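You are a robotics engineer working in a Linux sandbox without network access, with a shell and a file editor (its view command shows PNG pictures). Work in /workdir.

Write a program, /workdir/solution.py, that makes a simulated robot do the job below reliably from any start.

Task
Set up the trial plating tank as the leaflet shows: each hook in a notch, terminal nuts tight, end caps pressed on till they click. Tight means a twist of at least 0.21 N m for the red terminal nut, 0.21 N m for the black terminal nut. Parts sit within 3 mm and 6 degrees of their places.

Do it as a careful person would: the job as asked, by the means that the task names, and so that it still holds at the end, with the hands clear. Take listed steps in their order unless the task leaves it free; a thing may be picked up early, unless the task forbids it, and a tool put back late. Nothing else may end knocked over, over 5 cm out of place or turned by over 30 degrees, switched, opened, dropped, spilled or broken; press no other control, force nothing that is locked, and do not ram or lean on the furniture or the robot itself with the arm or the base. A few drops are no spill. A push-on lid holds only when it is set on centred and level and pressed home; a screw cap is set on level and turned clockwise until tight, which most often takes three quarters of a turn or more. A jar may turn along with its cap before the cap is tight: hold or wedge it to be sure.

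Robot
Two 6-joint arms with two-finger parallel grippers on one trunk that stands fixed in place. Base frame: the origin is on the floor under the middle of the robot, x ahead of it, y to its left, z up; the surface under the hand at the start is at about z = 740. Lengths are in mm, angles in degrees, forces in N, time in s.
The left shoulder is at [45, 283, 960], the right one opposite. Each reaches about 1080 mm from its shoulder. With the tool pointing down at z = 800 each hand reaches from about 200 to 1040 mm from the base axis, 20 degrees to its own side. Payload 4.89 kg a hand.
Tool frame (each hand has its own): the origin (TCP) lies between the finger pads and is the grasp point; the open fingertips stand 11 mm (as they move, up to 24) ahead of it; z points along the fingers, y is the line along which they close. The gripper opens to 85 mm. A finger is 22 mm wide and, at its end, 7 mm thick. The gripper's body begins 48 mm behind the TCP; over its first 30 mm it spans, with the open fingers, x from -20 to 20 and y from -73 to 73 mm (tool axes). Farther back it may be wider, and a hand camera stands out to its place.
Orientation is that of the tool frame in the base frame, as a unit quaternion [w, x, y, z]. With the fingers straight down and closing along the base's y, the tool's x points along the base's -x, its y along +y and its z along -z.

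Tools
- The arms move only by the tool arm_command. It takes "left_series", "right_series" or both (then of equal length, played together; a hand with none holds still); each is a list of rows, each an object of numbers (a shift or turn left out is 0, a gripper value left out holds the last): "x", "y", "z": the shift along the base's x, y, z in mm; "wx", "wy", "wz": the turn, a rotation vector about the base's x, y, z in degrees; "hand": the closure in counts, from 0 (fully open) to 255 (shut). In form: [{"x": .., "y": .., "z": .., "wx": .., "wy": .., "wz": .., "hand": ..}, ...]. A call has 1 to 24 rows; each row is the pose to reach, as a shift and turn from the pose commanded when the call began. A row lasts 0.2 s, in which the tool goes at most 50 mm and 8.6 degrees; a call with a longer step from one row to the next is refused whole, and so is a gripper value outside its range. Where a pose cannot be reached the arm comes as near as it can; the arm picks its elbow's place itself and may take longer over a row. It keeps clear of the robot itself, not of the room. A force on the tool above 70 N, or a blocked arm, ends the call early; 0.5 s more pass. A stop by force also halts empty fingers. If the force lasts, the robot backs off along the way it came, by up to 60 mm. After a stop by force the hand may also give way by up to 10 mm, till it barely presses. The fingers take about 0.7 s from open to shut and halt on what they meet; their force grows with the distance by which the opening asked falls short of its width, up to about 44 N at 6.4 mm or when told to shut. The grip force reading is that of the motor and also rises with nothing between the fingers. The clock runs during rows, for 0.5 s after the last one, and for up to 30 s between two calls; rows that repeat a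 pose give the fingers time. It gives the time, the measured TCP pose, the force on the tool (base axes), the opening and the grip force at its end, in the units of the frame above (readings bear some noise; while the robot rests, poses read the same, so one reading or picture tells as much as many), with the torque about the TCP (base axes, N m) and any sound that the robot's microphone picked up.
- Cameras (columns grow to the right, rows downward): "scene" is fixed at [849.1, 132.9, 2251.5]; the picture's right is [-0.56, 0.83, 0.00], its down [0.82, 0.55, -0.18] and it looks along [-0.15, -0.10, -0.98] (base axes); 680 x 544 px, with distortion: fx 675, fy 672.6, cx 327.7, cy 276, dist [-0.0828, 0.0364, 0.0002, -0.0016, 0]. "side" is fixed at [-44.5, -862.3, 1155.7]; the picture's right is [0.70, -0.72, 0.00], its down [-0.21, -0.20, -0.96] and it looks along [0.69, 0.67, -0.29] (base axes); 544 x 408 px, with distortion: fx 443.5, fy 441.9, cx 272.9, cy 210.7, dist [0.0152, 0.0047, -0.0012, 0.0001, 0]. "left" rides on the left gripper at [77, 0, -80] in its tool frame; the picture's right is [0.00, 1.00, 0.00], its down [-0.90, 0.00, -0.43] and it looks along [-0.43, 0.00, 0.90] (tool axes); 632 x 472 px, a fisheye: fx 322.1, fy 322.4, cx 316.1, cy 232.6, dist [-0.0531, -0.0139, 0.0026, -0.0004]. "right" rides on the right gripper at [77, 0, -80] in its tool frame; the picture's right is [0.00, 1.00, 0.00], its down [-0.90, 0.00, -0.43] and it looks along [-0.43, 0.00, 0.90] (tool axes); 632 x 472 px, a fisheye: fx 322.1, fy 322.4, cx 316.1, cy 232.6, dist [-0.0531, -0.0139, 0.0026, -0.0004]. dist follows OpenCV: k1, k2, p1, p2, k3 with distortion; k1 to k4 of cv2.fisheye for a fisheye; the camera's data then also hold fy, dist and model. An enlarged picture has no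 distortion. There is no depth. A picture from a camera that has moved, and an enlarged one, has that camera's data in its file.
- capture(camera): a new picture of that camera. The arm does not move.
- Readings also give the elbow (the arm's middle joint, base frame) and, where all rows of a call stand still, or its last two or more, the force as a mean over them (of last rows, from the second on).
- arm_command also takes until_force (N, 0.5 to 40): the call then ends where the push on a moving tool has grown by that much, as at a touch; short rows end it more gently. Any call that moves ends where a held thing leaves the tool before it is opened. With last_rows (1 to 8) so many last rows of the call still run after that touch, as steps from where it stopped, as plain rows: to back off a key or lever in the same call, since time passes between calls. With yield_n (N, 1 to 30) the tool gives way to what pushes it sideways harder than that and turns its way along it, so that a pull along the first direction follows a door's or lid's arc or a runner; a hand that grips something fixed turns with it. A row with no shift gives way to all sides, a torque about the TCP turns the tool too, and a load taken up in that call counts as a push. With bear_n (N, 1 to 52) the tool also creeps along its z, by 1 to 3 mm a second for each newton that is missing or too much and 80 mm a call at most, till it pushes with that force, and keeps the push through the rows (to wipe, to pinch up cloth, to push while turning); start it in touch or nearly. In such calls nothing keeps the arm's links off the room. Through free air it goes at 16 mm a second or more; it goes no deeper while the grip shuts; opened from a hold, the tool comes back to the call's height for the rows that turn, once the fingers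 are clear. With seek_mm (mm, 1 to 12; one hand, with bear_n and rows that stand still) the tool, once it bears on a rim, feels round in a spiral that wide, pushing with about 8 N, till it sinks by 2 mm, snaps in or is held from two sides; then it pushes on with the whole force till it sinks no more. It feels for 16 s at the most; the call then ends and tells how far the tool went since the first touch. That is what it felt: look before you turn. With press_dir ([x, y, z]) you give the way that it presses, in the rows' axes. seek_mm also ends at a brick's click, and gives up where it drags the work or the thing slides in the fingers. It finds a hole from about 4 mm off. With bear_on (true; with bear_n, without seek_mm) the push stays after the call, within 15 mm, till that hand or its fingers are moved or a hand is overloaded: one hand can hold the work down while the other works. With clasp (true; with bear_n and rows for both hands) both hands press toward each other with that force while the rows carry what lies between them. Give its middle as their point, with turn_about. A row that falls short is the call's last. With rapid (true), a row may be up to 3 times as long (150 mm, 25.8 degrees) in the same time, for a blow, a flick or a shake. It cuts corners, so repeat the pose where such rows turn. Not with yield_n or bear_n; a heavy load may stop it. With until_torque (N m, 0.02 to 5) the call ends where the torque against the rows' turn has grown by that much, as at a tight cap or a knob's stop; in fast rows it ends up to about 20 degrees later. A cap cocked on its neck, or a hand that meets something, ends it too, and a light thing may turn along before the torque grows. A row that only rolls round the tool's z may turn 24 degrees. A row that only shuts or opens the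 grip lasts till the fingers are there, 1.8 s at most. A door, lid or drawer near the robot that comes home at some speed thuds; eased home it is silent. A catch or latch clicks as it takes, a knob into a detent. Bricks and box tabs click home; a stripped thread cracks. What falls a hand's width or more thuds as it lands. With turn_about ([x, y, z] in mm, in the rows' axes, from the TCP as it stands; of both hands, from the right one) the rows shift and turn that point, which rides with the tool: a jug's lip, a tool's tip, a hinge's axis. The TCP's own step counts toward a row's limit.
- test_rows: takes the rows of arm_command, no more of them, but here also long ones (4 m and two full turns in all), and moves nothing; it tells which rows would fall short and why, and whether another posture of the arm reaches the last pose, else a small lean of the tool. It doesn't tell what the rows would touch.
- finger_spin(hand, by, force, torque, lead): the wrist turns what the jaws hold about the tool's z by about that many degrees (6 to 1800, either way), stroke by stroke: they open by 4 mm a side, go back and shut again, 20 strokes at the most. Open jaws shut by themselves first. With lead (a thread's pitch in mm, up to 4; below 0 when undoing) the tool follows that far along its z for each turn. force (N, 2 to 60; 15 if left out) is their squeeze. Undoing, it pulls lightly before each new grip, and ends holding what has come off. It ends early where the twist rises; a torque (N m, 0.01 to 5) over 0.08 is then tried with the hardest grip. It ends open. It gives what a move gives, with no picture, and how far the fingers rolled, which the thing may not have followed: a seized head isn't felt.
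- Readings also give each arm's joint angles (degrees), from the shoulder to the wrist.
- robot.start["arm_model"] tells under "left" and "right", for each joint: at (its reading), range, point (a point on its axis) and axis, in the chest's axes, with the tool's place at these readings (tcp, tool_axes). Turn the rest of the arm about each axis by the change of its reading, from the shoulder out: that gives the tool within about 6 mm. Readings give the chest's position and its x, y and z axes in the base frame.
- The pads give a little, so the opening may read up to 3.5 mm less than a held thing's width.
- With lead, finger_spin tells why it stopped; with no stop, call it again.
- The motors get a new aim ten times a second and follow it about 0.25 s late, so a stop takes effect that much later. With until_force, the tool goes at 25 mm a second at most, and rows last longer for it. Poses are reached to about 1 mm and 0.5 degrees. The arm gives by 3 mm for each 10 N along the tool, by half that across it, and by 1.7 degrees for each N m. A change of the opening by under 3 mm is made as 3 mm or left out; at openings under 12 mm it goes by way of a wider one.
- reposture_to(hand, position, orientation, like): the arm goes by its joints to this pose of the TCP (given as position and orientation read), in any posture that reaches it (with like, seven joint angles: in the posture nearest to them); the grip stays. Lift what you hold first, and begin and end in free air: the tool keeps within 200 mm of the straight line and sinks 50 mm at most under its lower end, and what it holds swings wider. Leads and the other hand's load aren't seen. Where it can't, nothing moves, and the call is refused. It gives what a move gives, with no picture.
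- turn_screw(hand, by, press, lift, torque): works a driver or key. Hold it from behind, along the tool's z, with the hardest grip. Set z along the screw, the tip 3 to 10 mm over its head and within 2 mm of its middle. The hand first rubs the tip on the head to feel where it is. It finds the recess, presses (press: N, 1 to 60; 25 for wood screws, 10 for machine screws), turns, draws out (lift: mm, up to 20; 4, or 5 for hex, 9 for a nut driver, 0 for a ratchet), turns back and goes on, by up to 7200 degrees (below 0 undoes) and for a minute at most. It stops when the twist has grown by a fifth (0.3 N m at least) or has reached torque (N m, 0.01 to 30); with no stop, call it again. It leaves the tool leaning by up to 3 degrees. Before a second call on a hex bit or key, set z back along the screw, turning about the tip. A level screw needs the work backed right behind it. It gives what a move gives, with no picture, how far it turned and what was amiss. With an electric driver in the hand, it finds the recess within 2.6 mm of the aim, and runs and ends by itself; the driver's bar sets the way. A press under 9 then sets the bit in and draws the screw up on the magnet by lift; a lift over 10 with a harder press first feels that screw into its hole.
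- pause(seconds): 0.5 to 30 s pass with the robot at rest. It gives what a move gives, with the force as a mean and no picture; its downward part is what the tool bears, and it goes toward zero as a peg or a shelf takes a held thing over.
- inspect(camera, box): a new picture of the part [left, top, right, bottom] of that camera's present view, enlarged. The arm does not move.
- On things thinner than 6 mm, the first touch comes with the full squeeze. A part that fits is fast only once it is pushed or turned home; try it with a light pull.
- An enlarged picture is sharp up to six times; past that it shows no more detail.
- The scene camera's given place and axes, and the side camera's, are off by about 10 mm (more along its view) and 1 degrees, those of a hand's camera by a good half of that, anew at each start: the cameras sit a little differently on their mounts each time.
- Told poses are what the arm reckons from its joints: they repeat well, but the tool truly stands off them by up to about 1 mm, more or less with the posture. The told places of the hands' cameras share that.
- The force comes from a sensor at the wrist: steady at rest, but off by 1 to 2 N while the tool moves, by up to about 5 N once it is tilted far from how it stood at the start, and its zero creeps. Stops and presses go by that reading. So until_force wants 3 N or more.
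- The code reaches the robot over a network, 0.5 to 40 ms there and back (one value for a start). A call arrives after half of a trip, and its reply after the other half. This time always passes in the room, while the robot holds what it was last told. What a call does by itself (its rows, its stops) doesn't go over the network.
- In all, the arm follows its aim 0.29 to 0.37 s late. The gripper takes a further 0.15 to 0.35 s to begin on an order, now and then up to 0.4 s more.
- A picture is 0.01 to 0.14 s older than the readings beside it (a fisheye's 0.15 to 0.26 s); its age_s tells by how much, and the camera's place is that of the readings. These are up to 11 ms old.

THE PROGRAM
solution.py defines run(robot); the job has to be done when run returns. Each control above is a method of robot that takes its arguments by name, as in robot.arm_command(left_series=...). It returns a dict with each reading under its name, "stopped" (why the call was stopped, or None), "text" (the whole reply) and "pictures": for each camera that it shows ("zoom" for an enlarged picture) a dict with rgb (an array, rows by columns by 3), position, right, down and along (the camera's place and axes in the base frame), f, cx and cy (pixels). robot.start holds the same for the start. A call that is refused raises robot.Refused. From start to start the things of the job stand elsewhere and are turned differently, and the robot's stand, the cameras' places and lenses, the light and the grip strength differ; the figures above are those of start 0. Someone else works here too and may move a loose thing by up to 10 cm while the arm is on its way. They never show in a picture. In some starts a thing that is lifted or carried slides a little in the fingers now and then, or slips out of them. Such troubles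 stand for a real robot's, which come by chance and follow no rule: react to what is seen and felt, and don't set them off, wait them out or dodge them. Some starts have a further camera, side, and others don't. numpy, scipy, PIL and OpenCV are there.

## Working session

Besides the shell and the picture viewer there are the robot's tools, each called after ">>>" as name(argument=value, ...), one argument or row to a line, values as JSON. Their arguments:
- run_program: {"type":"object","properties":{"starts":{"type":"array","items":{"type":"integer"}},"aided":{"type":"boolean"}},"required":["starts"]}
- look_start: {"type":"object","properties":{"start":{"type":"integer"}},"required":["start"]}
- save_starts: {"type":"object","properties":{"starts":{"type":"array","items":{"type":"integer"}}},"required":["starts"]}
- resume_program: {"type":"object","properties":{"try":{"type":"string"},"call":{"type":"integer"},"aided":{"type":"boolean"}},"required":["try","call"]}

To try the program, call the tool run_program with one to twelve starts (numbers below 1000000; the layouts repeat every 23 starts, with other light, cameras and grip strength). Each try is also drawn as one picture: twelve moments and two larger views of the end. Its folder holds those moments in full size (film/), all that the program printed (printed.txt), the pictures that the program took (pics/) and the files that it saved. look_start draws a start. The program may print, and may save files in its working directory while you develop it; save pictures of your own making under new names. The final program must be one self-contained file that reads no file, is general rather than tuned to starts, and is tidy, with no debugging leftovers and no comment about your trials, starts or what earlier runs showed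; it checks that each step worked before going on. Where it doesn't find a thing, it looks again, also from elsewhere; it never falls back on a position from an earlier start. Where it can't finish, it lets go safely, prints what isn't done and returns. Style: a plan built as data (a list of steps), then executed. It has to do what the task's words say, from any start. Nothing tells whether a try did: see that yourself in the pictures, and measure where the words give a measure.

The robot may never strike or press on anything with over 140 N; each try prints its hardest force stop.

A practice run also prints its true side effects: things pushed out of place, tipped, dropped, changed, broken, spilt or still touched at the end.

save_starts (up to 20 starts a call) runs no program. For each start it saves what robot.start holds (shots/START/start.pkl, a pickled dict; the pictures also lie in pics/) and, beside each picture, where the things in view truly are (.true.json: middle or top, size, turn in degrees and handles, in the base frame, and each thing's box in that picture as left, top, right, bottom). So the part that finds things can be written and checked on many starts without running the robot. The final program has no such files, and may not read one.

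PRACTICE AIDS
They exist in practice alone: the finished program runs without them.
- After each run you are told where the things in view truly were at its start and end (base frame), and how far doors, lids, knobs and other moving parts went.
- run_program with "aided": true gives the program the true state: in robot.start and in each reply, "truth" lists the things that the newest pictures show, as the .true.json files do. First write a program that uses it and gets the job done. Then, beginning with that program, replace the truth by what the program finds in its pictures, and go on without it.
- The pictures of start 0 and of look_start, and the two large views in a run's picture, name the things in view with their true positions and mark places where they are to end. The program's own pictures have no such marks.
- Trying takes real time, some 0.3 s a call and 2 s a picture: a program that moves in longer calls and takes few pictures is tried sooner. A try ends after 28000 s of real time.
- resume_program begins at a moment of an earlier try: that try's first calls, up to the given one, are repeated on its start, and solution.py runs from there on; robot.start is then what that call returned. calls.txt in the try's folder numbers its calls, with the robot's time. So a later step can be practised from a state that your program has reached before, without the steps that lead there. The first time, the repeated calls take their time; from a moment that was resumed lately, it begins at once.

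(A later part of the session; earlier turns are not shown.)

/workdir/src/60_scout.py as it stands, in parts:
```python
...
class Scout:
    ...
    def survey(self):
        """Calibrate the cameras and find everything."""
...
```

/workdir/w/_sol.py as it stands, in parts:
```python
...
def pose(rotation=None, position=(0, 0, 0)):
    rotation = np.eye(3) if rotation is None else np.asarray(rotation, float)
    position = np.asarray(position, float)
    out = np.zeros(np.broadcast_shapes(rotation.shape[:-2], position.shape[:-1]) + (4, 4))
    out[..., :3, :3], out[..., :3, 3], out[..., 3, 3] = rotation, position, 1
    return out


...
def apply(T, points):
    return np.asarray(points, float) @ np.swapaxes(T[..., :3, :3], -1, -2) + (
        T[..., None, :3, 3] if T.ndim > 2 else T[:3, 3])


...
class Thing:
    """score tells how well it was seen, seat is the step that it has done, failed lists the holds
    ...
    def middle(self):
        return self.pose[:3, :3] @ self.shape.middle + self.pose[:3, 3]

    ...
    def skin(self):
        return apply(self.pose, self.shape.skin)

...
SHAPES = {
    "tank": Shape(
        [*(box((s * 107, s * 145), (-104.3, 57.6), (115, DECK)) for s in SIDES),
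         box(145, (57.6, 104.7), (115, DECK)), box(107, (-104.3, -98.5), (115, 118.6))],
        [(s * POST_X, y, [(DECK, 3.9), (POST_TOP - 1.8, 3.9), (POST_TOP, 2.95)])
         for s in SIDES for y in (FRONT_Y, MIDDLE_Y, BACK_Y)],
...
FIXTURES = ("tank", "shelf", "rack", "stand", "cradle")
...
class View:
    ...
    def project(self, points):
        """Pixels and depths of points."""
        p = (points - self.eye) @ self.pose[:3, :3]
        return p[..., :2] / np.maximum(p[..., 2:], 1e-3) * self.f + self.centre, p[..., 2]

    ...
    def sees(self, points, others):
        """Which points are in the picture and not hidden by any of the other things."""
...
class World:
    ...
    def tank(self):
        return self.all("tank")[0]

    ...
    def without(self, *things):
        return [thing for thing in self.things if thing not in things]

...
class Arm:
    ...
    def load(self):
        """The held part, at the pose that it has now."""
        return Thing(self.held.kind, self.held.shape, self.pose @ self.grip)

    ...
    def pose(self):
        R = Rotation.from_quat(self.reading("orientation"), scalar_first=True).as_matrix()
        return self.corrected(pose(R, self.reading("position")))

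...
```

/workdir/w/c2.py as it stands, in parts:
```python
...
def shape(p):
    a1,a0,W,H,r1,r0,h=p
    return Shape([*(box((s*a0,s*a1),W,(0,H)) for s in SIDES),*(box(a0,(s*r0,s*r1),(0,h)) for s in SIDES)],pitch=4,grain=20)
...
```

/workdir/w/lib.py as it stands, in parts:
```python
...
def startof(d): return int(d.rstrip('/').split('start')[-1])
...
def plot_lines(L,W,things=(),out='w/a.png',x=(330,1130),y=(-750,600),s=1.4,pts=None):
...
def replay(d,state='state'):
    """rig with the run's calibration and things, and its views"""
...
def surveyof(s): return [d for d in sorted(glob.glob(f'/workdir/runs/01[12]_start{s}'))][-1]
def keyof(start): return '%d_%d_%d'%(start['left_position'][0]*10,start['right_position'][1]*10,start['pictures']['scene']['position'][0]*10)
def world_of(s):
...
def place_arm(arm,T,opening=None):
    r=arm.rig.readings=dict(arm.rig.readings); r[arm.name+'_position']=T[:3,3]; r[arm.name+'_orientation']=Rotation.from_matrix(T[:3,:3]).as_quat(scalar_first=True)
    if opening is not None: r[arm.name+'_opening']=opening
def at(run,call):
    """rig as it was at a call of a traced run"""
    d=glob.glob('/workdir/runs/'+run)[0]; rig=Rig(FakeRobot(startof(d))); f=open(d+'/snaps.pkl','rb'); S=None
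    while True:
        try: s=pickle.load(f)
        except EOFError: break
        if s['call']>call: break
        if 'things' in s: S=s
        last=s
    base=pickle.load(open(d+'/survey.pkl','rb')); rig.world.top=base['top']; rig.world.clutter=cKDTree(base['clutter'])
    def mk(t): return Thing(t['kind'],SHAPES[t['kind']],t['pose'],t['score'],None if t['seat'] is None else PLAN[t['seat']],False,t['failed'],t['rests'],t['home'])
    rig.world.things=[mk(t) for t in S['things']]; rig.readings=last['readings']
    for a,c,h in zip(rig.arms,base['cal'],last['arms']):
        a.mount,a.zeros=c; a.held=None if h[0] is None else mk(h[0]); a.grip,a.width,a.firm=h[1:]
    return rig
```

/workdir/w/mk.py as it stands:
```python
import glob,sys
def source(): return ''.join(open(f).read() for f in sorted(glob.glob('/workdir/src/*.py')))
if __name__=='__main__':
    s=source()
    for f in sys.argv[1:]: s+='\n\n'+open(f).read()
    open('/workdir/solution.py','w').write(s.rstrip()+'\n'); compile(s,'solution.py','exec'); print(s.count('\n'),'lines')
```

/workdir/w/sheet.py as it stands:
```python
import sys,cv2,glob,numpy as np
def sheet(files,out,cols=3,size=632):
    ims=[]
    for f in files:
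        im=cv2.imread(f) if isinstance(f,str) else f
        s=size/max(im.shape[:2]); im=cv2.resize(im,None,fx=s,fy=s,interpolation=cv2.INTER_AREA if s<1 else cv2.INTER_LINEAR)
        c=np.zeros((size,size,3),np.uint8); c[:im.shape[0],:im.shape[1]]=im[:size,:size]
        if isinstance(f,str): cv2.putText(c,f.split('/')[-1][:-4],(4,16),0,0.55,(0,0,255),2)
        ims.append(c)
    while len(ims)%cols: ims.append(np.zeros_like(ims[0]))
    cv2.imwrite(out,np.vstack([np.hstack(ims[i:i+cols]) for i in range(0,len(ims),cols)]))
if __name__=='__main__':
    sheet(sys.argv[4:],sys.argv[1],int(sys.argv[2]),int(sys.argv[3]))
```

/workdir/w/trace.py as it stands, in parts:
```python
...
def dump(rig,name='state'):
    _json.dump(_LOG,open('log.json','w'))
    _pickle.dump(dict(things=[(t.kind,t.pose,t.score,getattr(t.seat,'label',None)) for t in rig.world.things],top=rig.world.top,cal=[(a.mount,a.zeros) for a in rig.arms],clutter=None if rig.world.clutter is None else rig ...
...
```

```bash
cd /workdir; cat src/55_detect.py
```

```text
# ---------------------------------------------------------------------------------------------
# Finding things: guesses from corners, rods and spots of colour, tested against the pictures
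# ---------------------------------------------------------------------------------------------

def corners(lines, reach):
    """For each two lines at right angles: their frame, the gap between them, and their spans in it."""
    ways, middles = unit(lines[:, 1] - lines[:, 0]), lines.mean(1)
    a, b = np.nonzero((np.abs(ways @ ways.T) < 0.1) & (cdist(middles, middles) < reach))
    longer = norm(lines[a, 1] - lines[a, 0]) > 0.8 * norm(lines[b, 1] - lines[b, 0])
    a, b = a[longer], b[longer]
    R = frame(cross(ways[a], ways[b]), ways[a])
    origin = middles[a] + ways[a] * ((middles[b] - middles[a]) * ways[a]).sum(1, keepdims=True)
    spans = np.stack([((lines[k] - origin[:, None]) * R[:, None, :, axis]).sum(2) for axis, k in enumerate((a, b))], 1)
    return pose(R, origin), ((middles[b] - origin) * R[:, :, 2]).sum(1), spans


def distinct(poses, shape, count, apart=4.0):
    """The first so many poses that differ from each other."""
    marks, kept = apply(poses, np.array([shape.bounds[0], shape.bounds[1], shape.middle + 20 * EX])), []
    left = np.ones(len(poses), bool)
    while left.any() and len(kept) < count:
        kept.append(left.argmax())
        left &= norm(marks - marks[kept[-1]]).max(1) > apart
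    return poses[kept]


def corner_guesses(shape, lines, weights, shortest, admits, count):
    """Poses that lay two edges of the shape on two of the lines, best first by the other lines they meet."""
    edges = shape.lines[norm(shape.lines[:, 1] - shape.lines[:, 0]) > shortest]
    own, own_gaps, own_spans = corners(np.vstack([edges, edges[:, ::-1]]), 1e4)
    lengths = norm(lines[:, 1] - lines[:, 0])
    usable = np.nonzero((lengths > shortest) & (lengths < 2.1 * shape.radius))[0]
    poses = [np.zeros((0, 4, 4))]
    for T, gap, spans in zip(*corners(lines[usable[np.argsort(-weights[usable])[:350]]], 1.2 * shape.radius)):
        k = np.nonzero(np.abs(own_gaps - gap) < 1.6)[0]
        shared = np.minimum(own_spans[k, :, 1], spans[:, 1]) - np.maximum(own_spans[k, :, 0], spans[:, 0])
        alike = (shared > 0.8 * np.ptp(spans, axis=1)) & (shared > 0.3 * np.ptp(own_spans[k], axis=2))
        poses.append(T @ inverse(own[k[alike.all(1)]]))
    poses = np.concatenate(poses)
    poses = poses[admits(poses)]
    cell, low = 1.2, shape.bounds[0] - 4
    high = np.minimum(shape.bounds[1], shape.lines.max((0, 1))) + 4
    low = np.maximum(low, shape.lines.min((0, 1)) - 4)
    grid = np.zeros(((high - low) / cell).astype(int) + 1, np.uint8)
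    for line in shape.lines:
        first, last = ((line.min(0) - low) / cell - 0.8).astype(int), ((line.max(0) - low) / cell + 1.8).astype(int)
        grid[tuple(map(slice, first, last))] |= np.uint8(1 << np.abs(line[1] - line[0]).argmax())
    points, whose = along_lines(lines, shape.radius / 14)
    ways, worth = unit(lines[:, 1] - lines[:, 0])[whose], np.minimum(weights, 12)[whose]
    middles, score = apply(poses, shape.middle[None])[:, 0], np.zeros(len(poses))
    patches = np.unique((middles // 25) @ (1, 1e3, 1e6), return_inverse=True)[1]
    for patch in range(patches.max(initial=-1) + 1):
        members = np.nonzero(patches == patch)[0]
        near = norm(points - middles[members].mean(0)) < shape.radius + 15
        for k in np.array_split(members, len(members) // 300 + 1):
            at = np.clip(((apply(inverse(poses[k]), points[near]) - low) / cell).astype(int), 0, np.array(grid.shape) - 1)
            bits = (np.abs(ways[near] @ poses[k, :3, :3]) > 0.985) @ (1, 2, 4)
            score[k] = ((grid[at[..., 0], at[..., 1], at[..., 2]] & bits) > 0) @ worth[near]
    return distinct(poses[np.argsort(-score)[:20000]], shape, count)


def rod_guesses(shape, lines, weights, views, admits):
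    """Poses that lay an instrument's rod along one of the lines, and its head on edges of the views."""
    length, poses = -shape.bounds[0, 2], [np.zeros((0, 4, 4))]
    spans = norm(lines[:, 1] - lines[:, 0])
    for k in [k for k in np.argsort(-weights * spans) if 20 < spans[k] < length + 5][:200]:
        for near, far in (lines[k], lines[k, ::-1]):
            axis = unit(near - far)
            poses.append(pose(frame(axis, cross(axis, (0.6, 0.1, 0.8))),
                              near + np.outer(np.arange(0, max(length - spans[k], 1), 5), axis)))
    poses = np.concatenate(poses)
    poses = poses[admits(poses)]
    rims = np.nonzero(norm(shape.points[:, :2]) > 11)[0][::4]
    found = np.reshape([glance(shape.points[rims], shape.tangents[rims], poses, view, 1.8) for view in views], (len(views), -1))
    return distinct(poses[np.argsort(-np.nansum(found, 0) / (np.isfinite(found).sum(0) + 1))], shape, 60)


def spot_guesses(kind, spot, top):
    """Poses of a round part whose head is at the spot: upright, upside down, then lying or leaning."""
    shape = SHAPES[kind]
    head = np.array([0, 0, min(shape.bounds[1, 2] / 2, 13)])
    length = head[2] - shape.bounds[0, 2]
    rise = np.clip((spot[2] - top - 3) / length, 0, 0.9) if length > 40 else 0
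    ways = bearing(np.arange(0, 360, 8 if length > 40 else 30)) * np.sqrt(1 - rise ** 2) + rise * EZ
    R = frame(np.vstack([EZ, -EZ, ways, *[ways + 1.1 * EZ] * (kind in NUTS)]), (0.6, -0.8, 0.1))
    poses = pose(R, spot - R @ head)
    lowest = apply(poses, shape.skin)[..., 2].min(1) - top
    return moved(poses, np.outer(lowest * (lowest < 5), -EZ))


BLENDS = {  # the blend of L, a and b in which a tint stands out, by how much at least, and the blur in mm
    "red": ((0, 1, 0), 5, 7.5), "dark": ((-1, 0, -0.5), 5, 7.5), "pale": ((0.1, 0, -1), 0.9, 7.5),
    "bright": ((1, 0, -0.5), 4, 7.5), "broad and pale": ((0.1, 0, -1), 0.9, 11.5)}


def colour_spots(views, top):
    """Points in space at which several views show a small round patch of each tint."""
    peaks = {tint: [] for tint in BLENDS}
    for number, view in enumerate(views):
        scale = view.f / ((view.eye[2] - top) / max(-view.rays(view.size / 2)[2], 0.4))
        shrink = min(1, 4 / 7.5 / scale)
        lab = cv2.resize(view.lab(), None, fx=shrink, fy=shrink, interpolation=cv2.INTER_AREA)
        for tint, (blend, least, blur) in BLENDS.items():
            size = blur * scale * shrink
            smooth = cv2.GaussianBlur(lab @ np.float32(blend), (0, 0), size)
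            xx, yy, xy = (cv2.Sobel(smooth, cv2.CV_32F, *order) / 4 for order in ((2, 0), (0, 2), (1, 1)))
            bulge = (-(xx + yy) / 2 - np.hypot((xx - yy) / 2, xy)) * 2 * size ** 2
            rows, columns = np.nonzero((bulge == cv2.dilate(bulge, np.ones((9, 9)))) & (bulge > least))
            best = np.argsort(-bulge[rows, columns])[:30]
            rays = view.rays((np.c_[columns, rows][best] + 0.5) / shrink - 0.5)
            peaks[tint] += [np.r_[number, view.eye, ray, b] for ray, b in zip(rays, bulge[rows, columns][best])]
    return {tint: crossings(np.array(rays).reshape(-1, 8), top) for tint, rays in peaks.items()}


def crossings(rays, top, within=7.0):
    """Points that sight lines (view number, eye, direction, strength) of several views pass, each
    with the sum of their strengths. Points just over the bench need fewer of them."""
    number, eye, way = rays[:, 0], rays[:, 1:4], rays[:, 4:7]
    a, b = np.nonzero((number[:, None] < number) & (way @ way.T < 0.985))
    normal = cross(way[a], way[b])
    ranges = (cross(eye[b] - eye[a], way[b]) * normal).sum(1) / (normal * normal).sum(1)
    points = eye[a] + way[a] * ranges[:, None]
    points = points[(np.abs(((eye[b] - eye[a]) * unit(normal)).sum(1)) < 4) & (ranges > 80)
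                    & (points[:, 2] > top + 18) & (points[:, 2] < top + 170)]
    low = eye + way * ((top + 11 - eye[:, 2]) / np.minimum(way[:, 2], -0.1))[:, None]
    points, bonus = np.vstack([low, points]), np.r_[np.full(len(low), 1.6), np.ones(len(points))]
    ranges = points @ way.T - (eye * way).sum(1)
    votes = np.maximum(1 - (cdist(points, eye, "sqeuclidean") - ranges ** 2) / within ** 2, 0) * bonus[:, None]
    found, sums = [], votes.sum(1)
    while len(points) and len(found) < 120 and sums.max() > 2.1:
        k = sums.argmax()
        used = votes[k] > 0
        across = np.eye(3) - way[used, :, None] * way[used, None]
        spot = low[used].mean(0) if k < len(low) else np.linalg.solve(across.sum(0), (across @ eye[used, :, None]).sum(0))[:, 0]
        found.append((spot, rays[used, 7].sum()))
        sums -= votes[:, used].sum(1)
        votes[:, used] = 0
    return found


def tint_of(points, views, others):
    """What the thing at these points looks to be made of."""
    colours = [np.zeros((0, 3))]
    for view in views:
        columns, rows = view.project(points[view.sees(points, others)])[0].round().astype(int).T
        colours.append(view.rgb[rows, columns] + 4.0)
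    colours = np.concatenate(colours)
    if not len(colours):
        return None
    level = np.median([np.percentile(view.rgb[::16, ::16, 1], 75) for view in views])
    green, blue, light = np.median(np.c_[colours[:, 1:] / colours[:, :2], colours[:, 1] / level], axis=0)
    if green < 0.74:
        return "red" if blue > 0.8 else "copper"
    if blue < 0.62:
        return "brass"
    return "blue" if green > 1.35 and blue > 1.25 else "dark" if light < 0.45 else "grey" if light < 0.8 else "pale"


STEEL = ("dark", "grey", "pale")
TINTS = {"heater": ("red",), "air pipe": ("blue",), "thermometer": STEEL + ("brass", "copper"),
         "anode bar": ("copper", "red"), "cathode bar": ("brass",), "red nut": ("red", "copper"),
         "black nut": STEEL[:2], "cap": STEEL[1:], "panel": ("brass",), "anode": STEEL}
SPOTS = {"heater": "red", "thermometer": "broad and pale", "air pipe": "pale",
         "red nut": "red", "black nut": "dark", "cap": "pale"}


def twins(kind, T):
    """The pose and others that look much like it."""
    middle = SHAPES[kind].middle
    if kind in HANGERS:
        turns = [((0, 9.8, 0), EZ, 180), ((0, 9.8, -69.5), EY, 180), ((0, 9.8, -69.5), EX, 180)]
        turns += [((0, 9.8, -103.5), EX, angle) for angle in (-12, -6, 6, 12)]
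    elif kind in BARS:
        turns = [(middle, EX, angle) for angle in (90, 180, 270)]
    else:
        turns = [] if kind in INSTRUMENTS + FIXTURES else [(middle, EX, 180)]
    return [T] + [T @ shift(*point) @ turn(axis, angle) @ shift(*np.negative(point)) for point, axis, angle in turns]


class Finder:
    """Finds things in one set of views."""

    def __init__(self, world, views):
        self.world, self.views, self.finds = world, views, []
        self._lines = self._spots = None

    @property
    def lines(self):
        return self.unexplained(170)

    def unexplained(self, height):
        """Those lines in space, up to a height, that no known thing accounts for."""
        if self._lines is None:
            self._lines = raise_lines(self.views, self.world.top, 2.3 if len(self.views) > 9 else 1.7)
        lines, weights = self._lines
        points = np.linspace(lines[:, 0], lines[:, 1], 5, axis=1)
        gap = self.world.gaps(points, 0, far=3, bench=False, clutter=False)
        free = ((gap < 1.8).sum(1) < 4) & (points[..., 2].min(1) < self.world.top + height)
        return lines[free], weights[free]

    def spots(self, tint):
        """Spots of a tint that no known thing accounts for, the plainest first."""
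        if self._spots is None:
            self._spots = colour_spots(self.views, self.world.top)
            self._spots["pale"] += [pair for pair in self._spots["bright"] if self.world.in_tank(pair[0], 40)]
        found = [(strength / (1 + sum(view.sees(spot[None], self.world.things)[0] for view in self.views)), spot)
                 for spot, strength in self._spots[tint] if 2 < self.world.gaps(spot[None], 0, bench=False, clutter=False)[0]
                 and self.world.gaps(spot[None], 0)[0] < 24]
        return [spot for _, spot in sorted(found, key=lambda pair: -pair[0])]

    def possible(self, kind, poses, give=4.0, skip=()):
        """Which poses stand in nothing else, and do not float."""
        if kind in FIXTURES:
            facing = (poses[:, 0, 0] > 0.8) | (kind != "shelf")
            return facing & (poses[:, 2, 2] > 0.997) & (np.abs(poses[:, 2, 3] - self.world.top) < 7)
        shape = SHAPES[kind]
        skin = apply(poses, shape.sparse_skin)
        lowest = skin[..., 2].min(1) - self.world.top
        result = (lowest > -give) & (lowest < 150)
        cores, gaps = apply(poses[result], shape.cores), self.world.gaps(skin[result], 0, skip, far=22)
        result[result] = ((gaps.min(1) < 20) & ((gaps < 1.5 - give).mean(1) < 0.2)
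                          & (self.world.clearance(cores, 0, skip, far=2, clutter=False) > 1.5 - give))
        return result

    def showing(self, shape, T, others, count):
        """The views that show most of a thing, from different sides."""
        points = apply(T, shape.points[::max(1, len(shape.points) // 24)])
        worth = np.array([view.sees(points, others).mean() for view in self.views])
        ways, chosen = unit(np.reshape([view.eye for view in self.views], (-1, 3)) - points.mean(0)), []
        while len(chosen) < count and worth.max(initial=0) > 0.04:
            chosen.append(worth.argmax())
            worth = worth * np.clip(angle_between(ways, ways[chosen[-1]]) / 30, 0.3, 1)
            worth[chosen] = 0
        return [self.views[k] for k in chosen]

    def tested(self, kind, T, rough=False, skip=()):
        """The thing that a guess leads to; its score is 0 if that cannot be."""
        shape, others = SHAPES[kind], self.world.without(*skip)
        views = self.showing(shape, T, others, 4 if rough else 12)
        slack = (20, 20, 5, 0.05, 0.05, 30) if kind in FIXTURES else FREE
        thin = max(1, len(shape.points) // (70 if rough else 500))
        if rough and (kind in SMALL or kind in INSTRUMENTS and T[2, 2] < -0.999):
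            T = slid(shape, T, views, others)
        T, tally = fit(shape, T, views, others, (3, 1.5, 0.8) if rough else (2, 1.2, 0.7, 0.5), slack, thin=thin)
        if kind in SMALL + ("thermometer", "air pipe") and abs(T[2, 2]) < 0.95:
            T = pose(frame(T[:3, 2], cross(EZ, T[:3, 2])), T[:3, 3])
        T = T if rough else rolled(kind, T, views[:6], others)
        sound = len(views) > 1 and self.possible(kind, T[None], 2.5, skip)[0]
        sound = sound and (kind in FIXTURES or tint_of(apply(T, shape.cores), views, others) in TINTS[kind])
        thing = Thing(kind, shape, T, support(tally) * sound * (1.3 if kind == "thermometer" else 1))
        if sound and kind in NUTS and T[2, 2] < 0.6:
            boss = apply(T, 6.5 * bearing(np.arange(0, 360, 45)) - 0.1 * EZ)
            thing.score += 0.09 if tint_of(boss, views, others + [thing]) in ("brass", "copper") else -0.09
        return thing

    def best_twin(self, kinds, T, skip=()):
        found = [self.tested(kind, twin, False, skip) for kind in kinds for twin in twins(kind, T)
                 if self.possible(kind, twin[None], 6, skip)[0]]
        return max(found, key=lambda thing: thing.score, default=Thing(kinds[0], SHAPES[kinds[0]], T))

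    def at_spots(self, kind):
        """For each spot of a kind's tint, the poses that it suggests."""
        probe, things, poses = SHAPES["cap"], self.world.things, []
        for rank, spot in enumerate(self.spots(SPOTS[kind]) if kind in SPOTS else ()):
            T = pose(None, spot - probe.middle)
            if rank < 12 or tint_of(apply(T, probe.cores), self.showing(probe, T, things, 6), things) in TINTS[kind]:
                poses.append(spot_guesses(kind, spot, self.world.top))
        return np.reshape(poses, (len(poses), -1 if poses else 3, 4, 4))

    def plausible(self, kind, poses):
        poses = poses.reshape(-1, 4, 4)
        return poses[self.possible(kind, poses, 6)]

    def guesses(self, kind):
        """Batches of poses to try, the likeliest first."""
        shape, bars = SHAPES[kind], self.world.all(*BARS)
        if kind == "cradle":
            yield [shift(*bar.middle[:2], self.world.top) @ turn(EZ, heading(bar.pose)) @ shift(x, y)
                   for bar in bars if bar.middle[2] > self.world.top + 15 for x in (-8, 0, 8) for y in (-42, 0, 42)]
        if len(shape.boxes):
            shortest, count = (30, 10) if kind in FIXTURES else (8, 70 if kind in HANGERS else 25)
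            yield corner_guesses(shape, *self.lines, shortest, lambda poses: self.possible(kind, poses), count)
        elif kind in INSTRUMENTS:
            yield [stand.pose @ shift(0, y, 110.2) @ turn(EZ, roll)
                   for stand in self.world.all("stand") for y in (-58, 0, 58) for roll in (0, 60, 120)]
            spotted = self.at_spots(kind)
            yield self.plausible(kind, np.vstack([spotted[:12, 0], spotted[:, 1]]))
            yield rod_guesses(shape, *self.lines, self.views, lambda poses: self.possible(kind, poses, 6))
            yield self.plausible(kind, spotted[:4, 2:])
        else:
            yield [bar.pose @ shift(side * POST_X, 0, BAR_END + height)
                   for bar in bars if bar.seat for side in SIDES for height in (2, 7)]
            spotted = self.at_spots(kind)
            for batch in (spotted[:12, :2], spotted[12:, 0], spotted[:4, 2:], spotted[4:24, 2:]):
                yield self.plausible(kind, batch)

    def find(self, kind, count, least):
        """Add up to so many things of a kind to the world, and give them. Nothing is found twice."""
        found = []
        for batch in self.guesses(kind):
            for guess in sorted((self.tested(kind, T, True) for T in batch), key=lambda thing: -thing.score)[:count + 8]:
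                known = [other.middle for other in self.world.things + self.finds if other.kind == kind]
                if (guess.score > least - 0.1 and self.possible(kind, guess.pose[None], 2.5)[0]
                        and all(norm(guess.middle - middle) > 9 for middle in known)):
                    thing = self.best_twin([kind], guess.pose)
                    if thing.score > least:
                        self.add(thing)
                        found.append(thing)
                    if len(found) == count:
                        return found
        return found

    def add(self, thing):
        self.world.things.append(thing)
        self.finds.append(thing)
        if thing.kind == "tank":
            self.world.top = thing.pose[2, 3]
        if thing.kind == "shelf":
            self.world.things.append(Thing("leaflet", SHAPES["leaflet"], thing.pose @ LEAFLET_ON_SHELF))
```

```bash
cd /workdir; cat w/sh.py; python3 w/sh.py 027_start59 1714 6
```

```text
import json,sys,glob,os
sys.path.insert(0,'/workdir/w')
from sheet import sheet
r=glob.glob('/workdir/runs/'+sys.argv[1])[0]; c0=int(sys.argv[2]); n=int(sys.argv[3]) if len(sys.argv)>3 else 6
meta=json.load(open(f'{r}/log.json'))['views']
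fs=sorted(glob.glob(f'{r}/pics/*zoom.png'),key=lambda f:int(os.path.basename(f).split('_')[0]))
sheet([f for f,m in zip(fs,meta) if m['call']>c0][:n],'/workdir/w/a.png',3,int(sys.argv[4]) if len(sys.argv)>4 else 360)
```

```bash
cd /workdir; python3 w/sh.py 027_start59 1695 6 420
```

```text
(no output)
```

View /workdir/w/a.png

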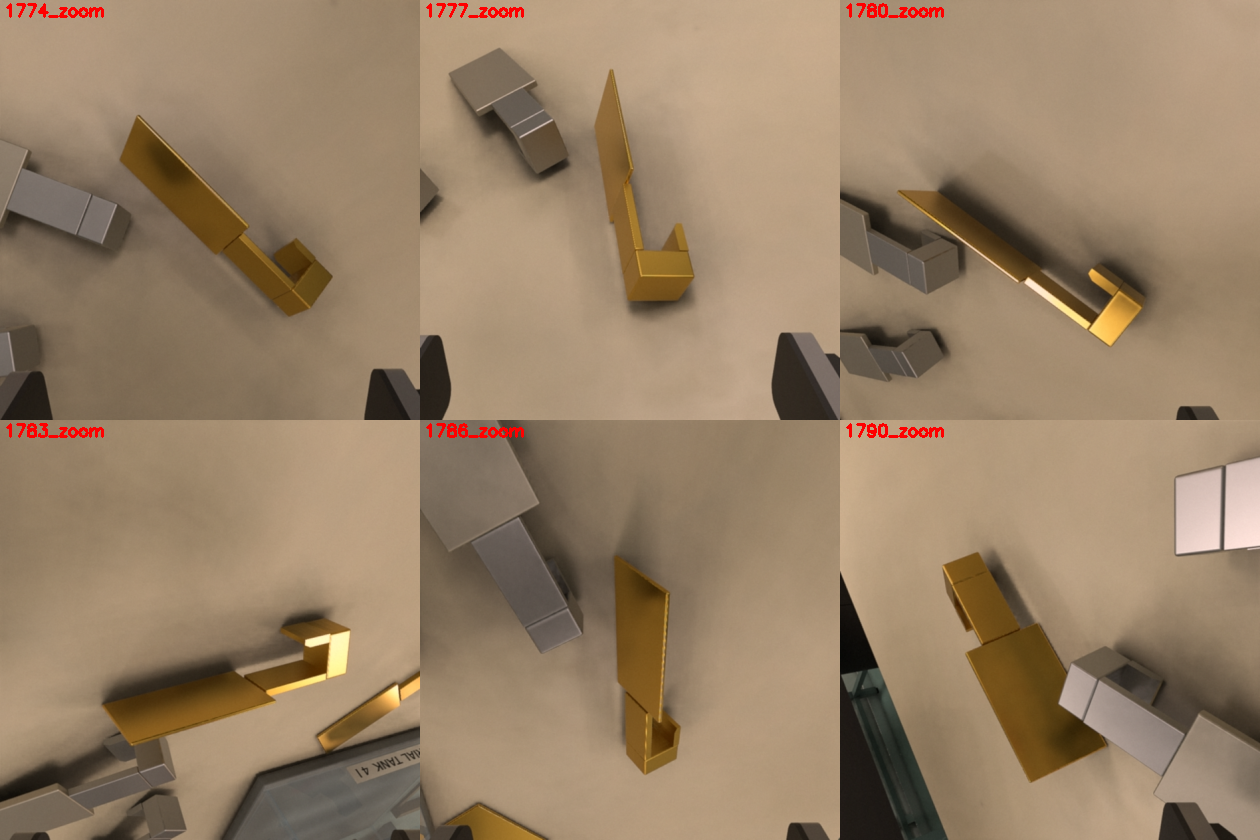

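```bash
cd /workdir/w; export OMP_NUM_THREADS=1 OPENBLAS_NUM_THREADS=1; python3 lib.py; cat > q2.py <<'E'
from lib import *
import lib
def cols(points,views,others):
    c=[np.zeros((0,3))]
    for v in views:
        cc,rr=v.project(points[v.sees(points,others)])[0].round().astype(int).T
        c.append(v.rgb[rr,cc]+4.0)
    return np.concatenate(c)
out={}
for d in sorted(glob.glob('/workdir/runs/02[247]_*'))[int(sys.argv[1])::2]:
    try: rig,V=replay(d,'survey')
    except Exception as e: print(d,e); continue
    if 'over' not in V: continue
    W=rig.world; R={}
    for hand in ('left','right'):
        vs=[v for v in V['over'][:42] if v.hand==hand]
        R[hand,'level']=np.median([np.percentile(v.rgb[::16,::16,1],75) for v in vs])
        R[hand,'all']=np.vstack([v.rgb[::24,::24].reshape(-1,3)+4.0 for v in vs])
        for i,t in enumerate(W.things):
            if t.kind in('leaflet','cradle'): continue
            pts=t.skin[::3] if t.kind in FIXTURES else apply(t.pose,t.shape.cores)
            if t.kind in FIXTURES:
                pts=pts[pts[:,2]>W.top+10]
            R[hand,t.kind,i]=cols(pts,vs,W.without(t))
    out[d]=R
pickle.dump(out,open('tints%s.pkl'%sys.argv[1],'wb'))
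E
(python3 q2.py 0 & python3 q2.py 1; wait); cat > q3.py <<'E'
import pickle,numpy as np
D={**pickle.load(open('tints0.pkl','rb')),**pickle.load(open('tints1.pkl','rb'))}
def r(c): return np.median(c[:,1:]/c[:,:2],0)
for d in sorted(D):
    R=D[d]; s=d[-7:]
    for hand in ('left','right'):
        s+=' | '+hand[0]
        for kind in ('tank','panel','cathode bar','anode bar','anode','red nut'):
            c=[v for k,v in R.items() if k[0]==hand and k[1]==kind and len(v)>3]
            s+=' %s %.2f %.2f'%(kind[0],*r(np.vstack(c))) if c else ' '*12
    print(s)
E
python3 q3.py
```

```text
start29 | l t 1.05 0.96 p 0.81 0.40 c 0.82 0.41 a 0.63 0.59 a 1.00 0.92 r 0.37 0.94 | r t 1.03 0.96 p 0.82 0.41                         a 1.00 0.94 r 0.37 0.94
start32 | l t 1.10 0.97 p 0.89 0.49 c 0.87 0.44 a 0.66 0.61 a 1.05 0.93 r 0.40 0.96 | r t 1.05 0.94 p 0.85 0.43             a 0.61 0.56 a 1.04 0.97 r 0.39 0.95
start33 | l t 1.06 0.94 p 0.79 0.42 c 0.85 0.41 a 0.64 0.58             r 0.35 0.87 | r t 1.17 0.99 p 0.95 0.43 c 0.92 0.44 a 0.72 0.62 a 1.15 1.02 r 0.37 0.94
start34 | l t 1.09 0.98             c 0.85 0.41 a 0.65 0.61 a 1.06 0.96 r 0.40 0.97 | r t 1.04 0.95 p 0.83 0.40 c 0.82 0.40 a 0.63 0.58 a 1.01 0.94 r 0.39 0.95
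start35 | l t 0.99 0.91 p 0.80 0.38 c 0.80 0.40 a 0.61 0.57 a 0.95 0.87 r 0.30 0.86 | r t 1.03 0.94 p 0.82 0.39             a 0.64 0.60 a 1.00 0.94 r 0.37 0.91
start36 | l t 1.08 0.96 p 0.94 0.58 c 0.85 0.41 a 0.64 0.60 a 1.04 0.88 r 0.41 0.93 | r t 1.04 0.93 p 0.85 0.44 c 0.81 0.39 a 0.63 0.56 a 1.03 0.95 r 0.39 0.93
start37 | l t 1.09 0.99             c 0.87 0.43 a 0.65 0.62 a 1.05 0.99 r 0.40 0.99 | r t 1.11 0.92 p 0.88 0.38                         a 1.07 0.93 r 0.40 0.89
start38 | l t 1.04 0.96 p 0.85 0.41 c 0.82 0.41 a 0.63 0.61 a 1.03 0.95 r 0.37 0.95 | r t 1.00 0.96 p 0.81 0.41             a 0.63 0.65 a 0.98 0.96 r 0.37 0.94
start39 | l t 1.08 0.94 p 0.87 0.39 c 0.85 0.41 a 0.66 0.62 a 1.06 1.00 r 0.40 0.93 | r t 1.04 0.92 p 0.85 0.40             a 0.63 0.59 a 1.02 0.95 r 0.38 0.92
start42 | l t 0.99 0.91 p 0.79 0.39 c 0.79 0.39 a 0.59 0.57 a 0.95 0.86             | r t 1.01 0.93 p 0.82 0.41 c 0.81 0.45 a 0.66 0.61 a 0.99 0.95 r 0.38 0.91
start43 | l t 1.04 0.93 p 0.87 0.46 c 0.83 0.42 a 0.64 0.60 a 1.02 0.95 r 0.38 0.92 | r t 1.07 0.94 p 0.85 0.41             a 0.67 0.65 a 1.04 0.96 r 0.43 0.92
start45 | l t 1.05 0.94 p 0.86 0.51 c 0.83 0.41 a 0.62 0.60 a 1.02 0.94 r 0.33 0.92 | r t 1.01 0.96 p 0.82 0.43             a 0.61 0.59 a 0.99 0.97 r 0.38 0.95
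start40 | l t 1.07 0.97 p 0.83 0.42 c 0.85 0.42 a 0.65 0.61 a 1.02 0.94 r 0.39 0.95 | r t 1.03 0.95 p 0.81 0.39                         a 1.00 0.94 r 0.33 0.90
start41 | l t 1.08 0.96 p 0.84 0.41 c 0.86 0.41 a 0.66 0.60             r 0.38 0.94 | r t 1.07 0.98 p 0.86 0.42 c 0.83 0.43 a 0.64 0.58 a 1.04 0.99 r 0.38 0.96
start44 | l t 1.08 0.98 p 0.86 0.46 c 0.85 0.43 a 0.65 0.62 a 1.05 0.99 r 0.43 1.00 | r t 1.05 0.97 p 0.83 0.43                         a 1.02 0.99 r 0.39 0.96
start46 | l t 1.03 0.95 p 0.89 0.59 c 0.83 0.41 a 0.63 0.60                         | r t 1.04 0.97 p 0.84 0.43             a 0.62 0.57 a 1.02 0.98 r 0.38 0.96
start47 | l t 1.06 0.98 p 0.88 0.56 c 0.85 0.43 a 0.64 0.61 a 1.04 0.96 r 0.38 0.97 | r t 1.00 0.93 p 0.83 0.45 c 0.84 0.54 a 0.67 0.61 a 0.98 0.92 r 0.42 0.92
start48 | l t 1.03 0.95 p 0.83 0.42 c 0.82 0.41 a 0.62 0.59 a 1.03 0.96 r 0.40 0.94 | r t 1.00 0.95 p 0.80 0.40             a 0.60 0.58 a 0.97 0.94 r 0.37 0.93
start49 | l t 1.02 0.94 p 0.83 0.45 c 0.81 0.39 a 0.62 0.59 a 1.01 0.96 r 0.41 0.94 | r t 1.03 0.94 p 0.83 0.42             a 0.57 0.50 a 1.01 0.97 r 0.35 0.92
start50 | l t 1.00 0.94 p 0.80 0.39 c 0.79 0.40 a 0.61 0.60 a 0.97 0.96 r 0.35 0.88 | r t 1.04 0.95 p 0.84 0.42             a 0.62 0.59 a 1.02 0.96 r 0.40 0.93
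start51 | l t 0.97 0.92             c 0.78 0.40 a 0.60 0.58 a 0.93 0.87 r 0.34 0.89 | r t 1.01 0.96 p 0.81 0.41 c 0.82 0.47 a 0.63 0.61 a 0.99 0.99 r 0.35 0.92
start52 | l t 1.03 0.97 p 0.82 0.41 c 0.82 0.42 a 0.62 0.60 a 0.99 0.94 r 0.37 0.97 | r t 1.04 0.96 p 0.81 0.41                         a 1.01 0.94 r 0.37 0.94
start53 | l t 1.04 0.91 p 0.84 0.42 c 0.83 0.39 a 0.63 0.57             r 0.41 0.89 | r t 1.06 0.92 p 0.86 0.40 c 0.84 0.40 a 0.65 0.56 a 1.04 0.95 r 0.40 0.91
start54 | l t 1.04 0.92 p 0.85 0.40 c 0.83 0.39 a 0.64 0.57 a 1.02 0.94             | r t 1.03 0.92 p 0.84 0.39 c 0.80 0.37 a 0.65 0.56 a 1.00 0.95 r 0.37 0.90
start55 | l t 1.01 0.90 p 0.87 0.47 c 0.82 0.41 a 0.61 0.57 a 0.97 0.87 r 0.35 0.89 | r t 1.00 0.88 p 0.80 0.38             a 0.59 0.52 a 0.97 0.90 r 0.38 0.87
start56 | l t 1.14 1.01 p 0.87 0.42 c 0.88 0.43 a 0.66 0.62             r 0.37 0.95 | r t 1.09 0.97 p 0.87 0.41 c 0.84 0.41 a 0.64 0.57 a 1.07 1.02 r 0.33 0.92
start57 | l t 1.07 0.96             c 0.84 0.42 a 0.64 0.60 a 1.04 0.95 r 0.41 0.95 | r t 1.06 0.94 p 0.85 0.40 c 0.81 0.40 a 0.63 0.57 a 1.02 0.93 r 0.40 0.94
start58 | l t 1.01 0.95 p 0.84 0.46 c 0.82 0.43 a 0.63 0.60 a 0.98 0.90 r 0.31 0.90 | r t 1.07 0.99 p 0.86 0.43             a 0.65 0.62 a 1.03 0.99 r 0.37 0.95
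start59 | l t 1.02 0.90             c 0.80 0.37 a 0.60 0.56 a 0.98 0.84 r 0.37 0.88 | r t 0.91 0.89 p 0.74 0.39 c 0.71 0.38 a 0.54 0.52 a 0.90 0.92 r 0.33 0.88
start60 | l t 1.04 0.92             c 0.83 0.41 a 0.62 0.57 a 1.01 0.92 r 0.39 0.91 | r t 1.08 0.95 p 0.86 0.39                         a 1.04 0.96 r 0.39 0.93
start61 | l t 1.06 0.95 p 0.86 0.39 c 0.84 0.41 a 0.65 0.61 a 1.04 0.96 r 0.38 0.94 | r t 1.10 0.99 p 0.87 0.42             a 0.66 0.63 a 1.06 0.98 r 0.39 0.98
start62 | l t 1.01 0.89 p 0.81 0.37 c 0.80 0.39 a 0.63 0.58 a 1.01 0.94 r 0.37 0.88 | r t 0.97 0.88 p 0.79 0.39             a 0.58 0.55 a 0.95 0.90 r 0.37 0.88
start63 | l t 1.05 0.98 p 0.86 0.56 c 0.85 0.44 a 0.64 0.62 a 1.01 0.95 r 0.37 0.96 | r t 1.04 1.01 p 0.82 0.44                         a 1.00 1.00 r 0.35 0.97
start64 | l t 1.05 0.94 p 0.81 0.41 c 0.83 0.40 a 0.62 0.59             r 0.35 0.93 | r t 1.07 0.97 p 0.85 0.41 c 0.81 0.38 a 0.62 0.57 a 1.04 0.99 r 0.37 0.96
start65 | l t 1.03 0.93 p 0.84 0.41 c 0.82 0.40 a 0.62 0.58 a 1.00 0.89             | r t 1.07 0.96 p 0.86 0.42 c 0.81 0.40 a 0.63 0.58 a 1.04 0.98 r 0.39 0.95
start66 | l t 1.03 0.98 p 0.83 0.45 c 0.82 0.43 a 0.62 0.62 a 1.02 1.00 r 0.37 0.97 | r t 1.08 1.01 p 0.86 0.44             a 0.66 0.67 a 1.04 1.02 r 0.41 1.01
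```

```bash
cd /workdir/w; export OMP_NUM_THREADS=1 OPENBLAS_NUM_THREADS=1; cat > q4.py <<'E'
from lib import *
d='/workdir/runs/027_start59'
f=open(d+'/snaps.pkl','rb')
while True:
    try: s=pickle.load(f)
    except EOFError: break
    r=s['readings']
    if s['name']!='pause' and r['right_position'][1]<-720 and r['right_position'][2]<1000 and s['call']<2600: print(s['call'],int(r['time_s']),np.round(r['right_position']),r['right_ft_force'],r.get('heard'))
    elif r.get('heard') and s['call']>1400: print(s['call'],int(r['time_s']),np.round(r['right_position']),r.get('heard'))
rig,V=replay(d,'survey')
c=rig.world.clutter.data
plot_lines([],[],rig.world.things,'a.png',x=(250,1150),y=(-1100,700),s=0.7,pts=c)
a=cv2.imread('a.png'); ims=[cv2.imread(f) for f in sorted(glob.glob(d+'/film/*'))[7:10]]
b=np.hstack([cv2.resize(i[:,70:570],None,fx=0.84,fy=0.84) for i in ims]); cv2.imwrite('a.png',np.vstack([a[:,:1260],b[:,:1260]]))
E
python3 q4.py
```

```text
424 624 [ 655. -790.  877.] [0.3, 0.5, 0.3] None
427 628 [ 720. -761.  870.] [-1.3, -0.5, 0.5] None
430 633 [ 611. -764.  873.] [0.3, 0.0, 0.1] None
436 641 [ 735. -728.  861.] [-0.1, -0.7, 0.2] None
1832 3533 [ 876. -742.  876.] [0.3, 1.3, 0.6] None
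1838 3540 [ 861. -732.  872.] [0.8, 0.4, 0.9] None
2090 3912 [ 741. -744.  844.] [-0.2, 1.7, 1.1] None
2103 3934 [ 725. -737.  848.] [-0.4, 0.7, 1.6] None
2106 3939 [ 606. -768.  855.] [-0.3, -0.2, 0.8] None
2109 3943 [ 579. -721.  873.] [0.9, -1.3, 1.2] None
2112 3946 [ 539. -788.  875.] [-0.4, 0.6, 1.9] None
2118 3953 [ 490. -760.  877.] [0.7, 0.3, 1.3] None
2121 3957 [ 558. -773.  876.] [0.4, -0.1, 1.5] None
2164 4018 [ 980. -724.  855.] [1.2, 0.0, 2.1] None
2170 4026 [ 985. -764.  845.] [0.0, 0.8, 2.3] None
2177 4040 [ 992. -738.  861.] [1.4, 0.4, 2.0] None
2262 4172 [ 773. -785.  860.] [-0.2, 0.4, 1.6] None
2265 4176 [ 751. -761.  865.] [0.6, 0.8, 1.0] None
2274 4190 [ 773. -799.  848.] [-0.5, 1.2, 1.7] None
2565 4614 [ 401. -722.  881.] [0.6, -0.3, 2.2] None
2568 4617 [ 382. -791.  848.] [-0.6, 1.7, 1.9] None
2574 4625 [ 403. -798.  838.] [-0.7, 1.2, 2.0] None
```

View /workdir/w/a.png

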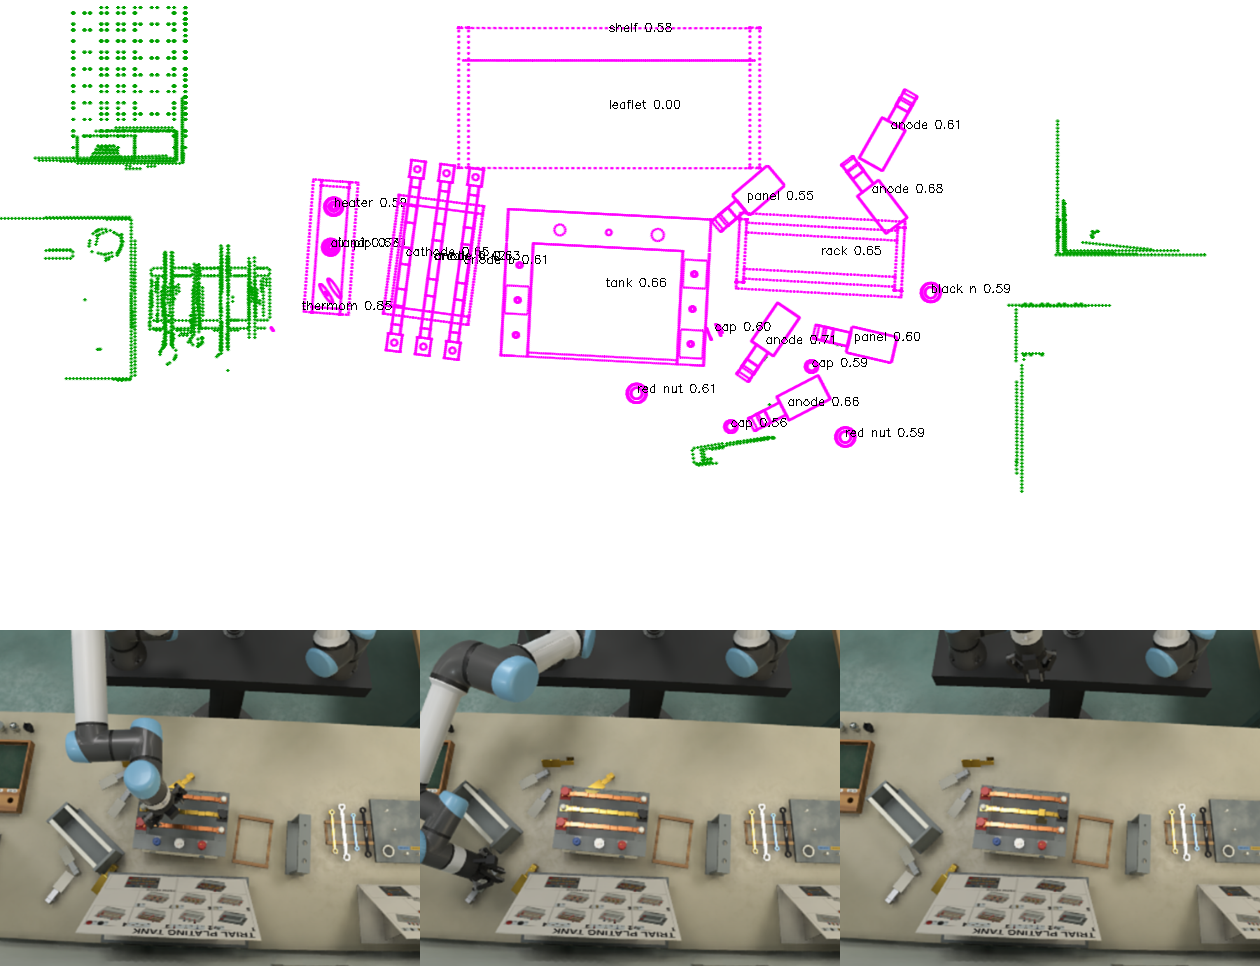

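```bash
cd /workdir/w; export OMP_NUM_THREADS=1 OPENBLAS_NUM_THREADS=1; cat > q5.py <<'E'
from lib import *
seen={}
for d in sorted(glob.glob('/workdir/runs/02[247]_*')): seen[startof(d)%23]=d
ims=[]
for k in sorted(seen):
    S=pickle.load(open(seen[k]+'/survey.pkl','rb'))
    th=[Thing(a,SHAPES[a],T,s) for a,T,s,_ in S['things']]
    sk=np.vstack([t.skin for t in th if t.kind not in('leaflet','shelf')]); c=S['clutter']; tank=[t for t in th if t.kind=='tank'][0]; shelf=[t for t in th if t.kind=='shelf'][0]
    lo,hi=sk[:,1].min(),sk[:,1].max()
    def ext(m): return '%5d x%4d-%4d z%3d'%(c[m,1][np.abs(c[m,1]).argmin()],c[m,0].min(),c[m,0].max(),c[m,2].max()-740) if m.any() else ' '*21
    print('%2d tank %4d wall %4d job %4d %4d'%(k,tank.middle[1],shelf.pose[0,3]+225,lo,hi),'| R low',ext((c[:,1]<lo)&(c[:,2]<800)),'tall',ext((c[:,1]<lo)&(c[:,2]>800)),'| L low',ext((c[:,1]>hi)&(c[:,2]<800)),'tall',ext((c[:,1]>hi)&(c[:,2]>800)))
E
python3 q5.py; python3 -c "
from sheet import sheet
import glob
sheet([glob.glob('/workdir/shots/%d/pics/*scene.png'%k)[0] for k in (13,9,10,15,16,20)],'a.png',3,480)"
```

```text
 0 tank  -79 wall 1035 job -644  404 | R low  -647 x 272-1012 z 59 tall  -709 x 715-1012 z264 | L low   404 x 572-1060 z 59 tall   532 x 844-1060 z122
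 1 tank -178 wall 1035 job -642  381 | R low  -751 x 345- 988 z 56 tall  -810 x 722- 988 z204 | L low   383 x 510-1116 z 59 tall   436 x 831-1116 z229
 2 tank  -74 wall 1084 job -518  410 | R low  -647 x 316-1060 z 59 tall  -709 x 768-1060 z264 | L low   412 x 577-1092 z 59 tall   540 x 898-1092 z 84
 3 tank   51 wall 1036 job -524  537 | R low  -546 x 272-1012 z 59 tall  -604 x 719-1012 z264 | L low   542 x 561-1044 z 59 tall   640 x 844-1044 z 96
 4 tank  -11 wall 1085 job -501  477 | R low  -595 x 308-1060 z 59 tall  -652 x 767-1060 z264 | L low   478 x 569-1092 z 58 tall   589 x 892-1092 z 83
 5 tank  -67 wall 1035 job -575  389 | R low  -647 x 272-1012 z 59 tall  -709 x 720-1012 z264 | L low   415 x 543-1044 z 59 tall   540 x 844-1044 z 96
 6 tank   30 wall 1236 job -471  492 | R low  -543 x 459-1204 z 58 tall  -604 x 916-1204 z240 | L low   516 x 726- 898 z 51 tall                      
 7 tank -118 wall 1136 job -647  364 | R low  -692 x 372-1068 z 59 tall  -764 x 817-1068 z182 | L low   364 x 610-1180 z 58 tall   484 x 948-1180 z152
 8 tank  -60 wall 1085 job -627  376 | R low  -647 x 320-1060 z 59 tall  -709 x 768-1060 z264 | L low   415 x 573-1092 z 59 tall   532 x 899-1092 z 83
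 9 tank  -12 wall 1035 job -497  461 | R low  -498 x 271- 996 z 59 tall  -660 x 719- 996 z230 | L low   462 x 514-1116 z 57 tall   590 x 844-1116 z216
10 tank -142 wall 1135 job -615  353 | R low  -750 x 447- 860 z 57 tall  -810 x 817- 860 z121 | L low   353 x 610-1188 z 58 tall   436 x 949-1188 z168
11 tank -102 wall 1085 job -606  360 | R low  -700 x 397- 930 z 59 tall  -761 x 767- 814 z134 | L low   365 x 560-1156 z 59 tall   484 x 899-1156 z193
12 tank   12 wall 1135 job -519  410 | R low  -596 x 369-1092 z 59 tall  -652 x 818-1092 z240 | L low   462 x 615- 808 z 48 tall                      
13 tank -165 wall 1136 job -642  317 | R low  -740 x 448- 977 z 59 tall  -810 x 820- 863 z134 | L low   317 x 607-1188 z 58 tall   436 x 949-1188 z168
14 tank  -18 wall 1084 job -513  450 | R low  -553 x 162-1044 z 59 tall  -652 x 769-1044 z242 | L low   465 x 562-1132 z 59 tall   590 x 897-1132 z159
15 tank   46 wall 1085 job -433  469 | R low  -546 x 315-1060 z 59 tall  -604 x 768-1060 z264 | L low   512 x 563- 871 z 56 tall                      
16 tank  -27 wall 1088 job -515  490 | R low  -599 x 316-1060 z 59 tall  -660 x 768-1060 z264 | L low   491 x 564-1164 z 58 tall   589 x 899-1164 z224
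17 tank   30 wall 1035 job -435  490 | R low  -545 x 162-1012 z 59 tall  -604 x 713-1012 z264 | L low   512 x 520-1036 z 56 tall   648 x 844-1036 z 72
18 tank  -85 wall 1035 job -568  449 | R low  -647 x 272-1012 z 59 tall  -709 x 718-1012 z264 | L low   450 x 522-1084 z 59 tall   532 x 844-1084 z168
19 tank  -92 wall 1134 job -670  346 | R low  -699 x 372- 979 z 59 tall  -760 x 817- 860 z121 | L low   364 x 609-1180 z 59 tall   484 x 948-1180 z154
20 tank   19 wall 1035 job -426  536 | R low  -545 x 272-1012 z 59 tall  -604 x 719-1012 z264 | L low   537 x 544-1036 z 58 tall   640 x 852-1036 z 72
21 tank   31 wall 1036 job -450  586 | R low  -546 x 268-1012 z 59 tall  -604 x 716-1012 z264 | L low   591 x 667- 825 z 14 tall                      
22 tank  -90 wall 1035 job -531  380 | R low  -649 x 268-1012 z 59 tall  -709 x 719-1012 z264 | L low   415 x 537-1068 z 59 tall   540 x 844-1068 z144
```

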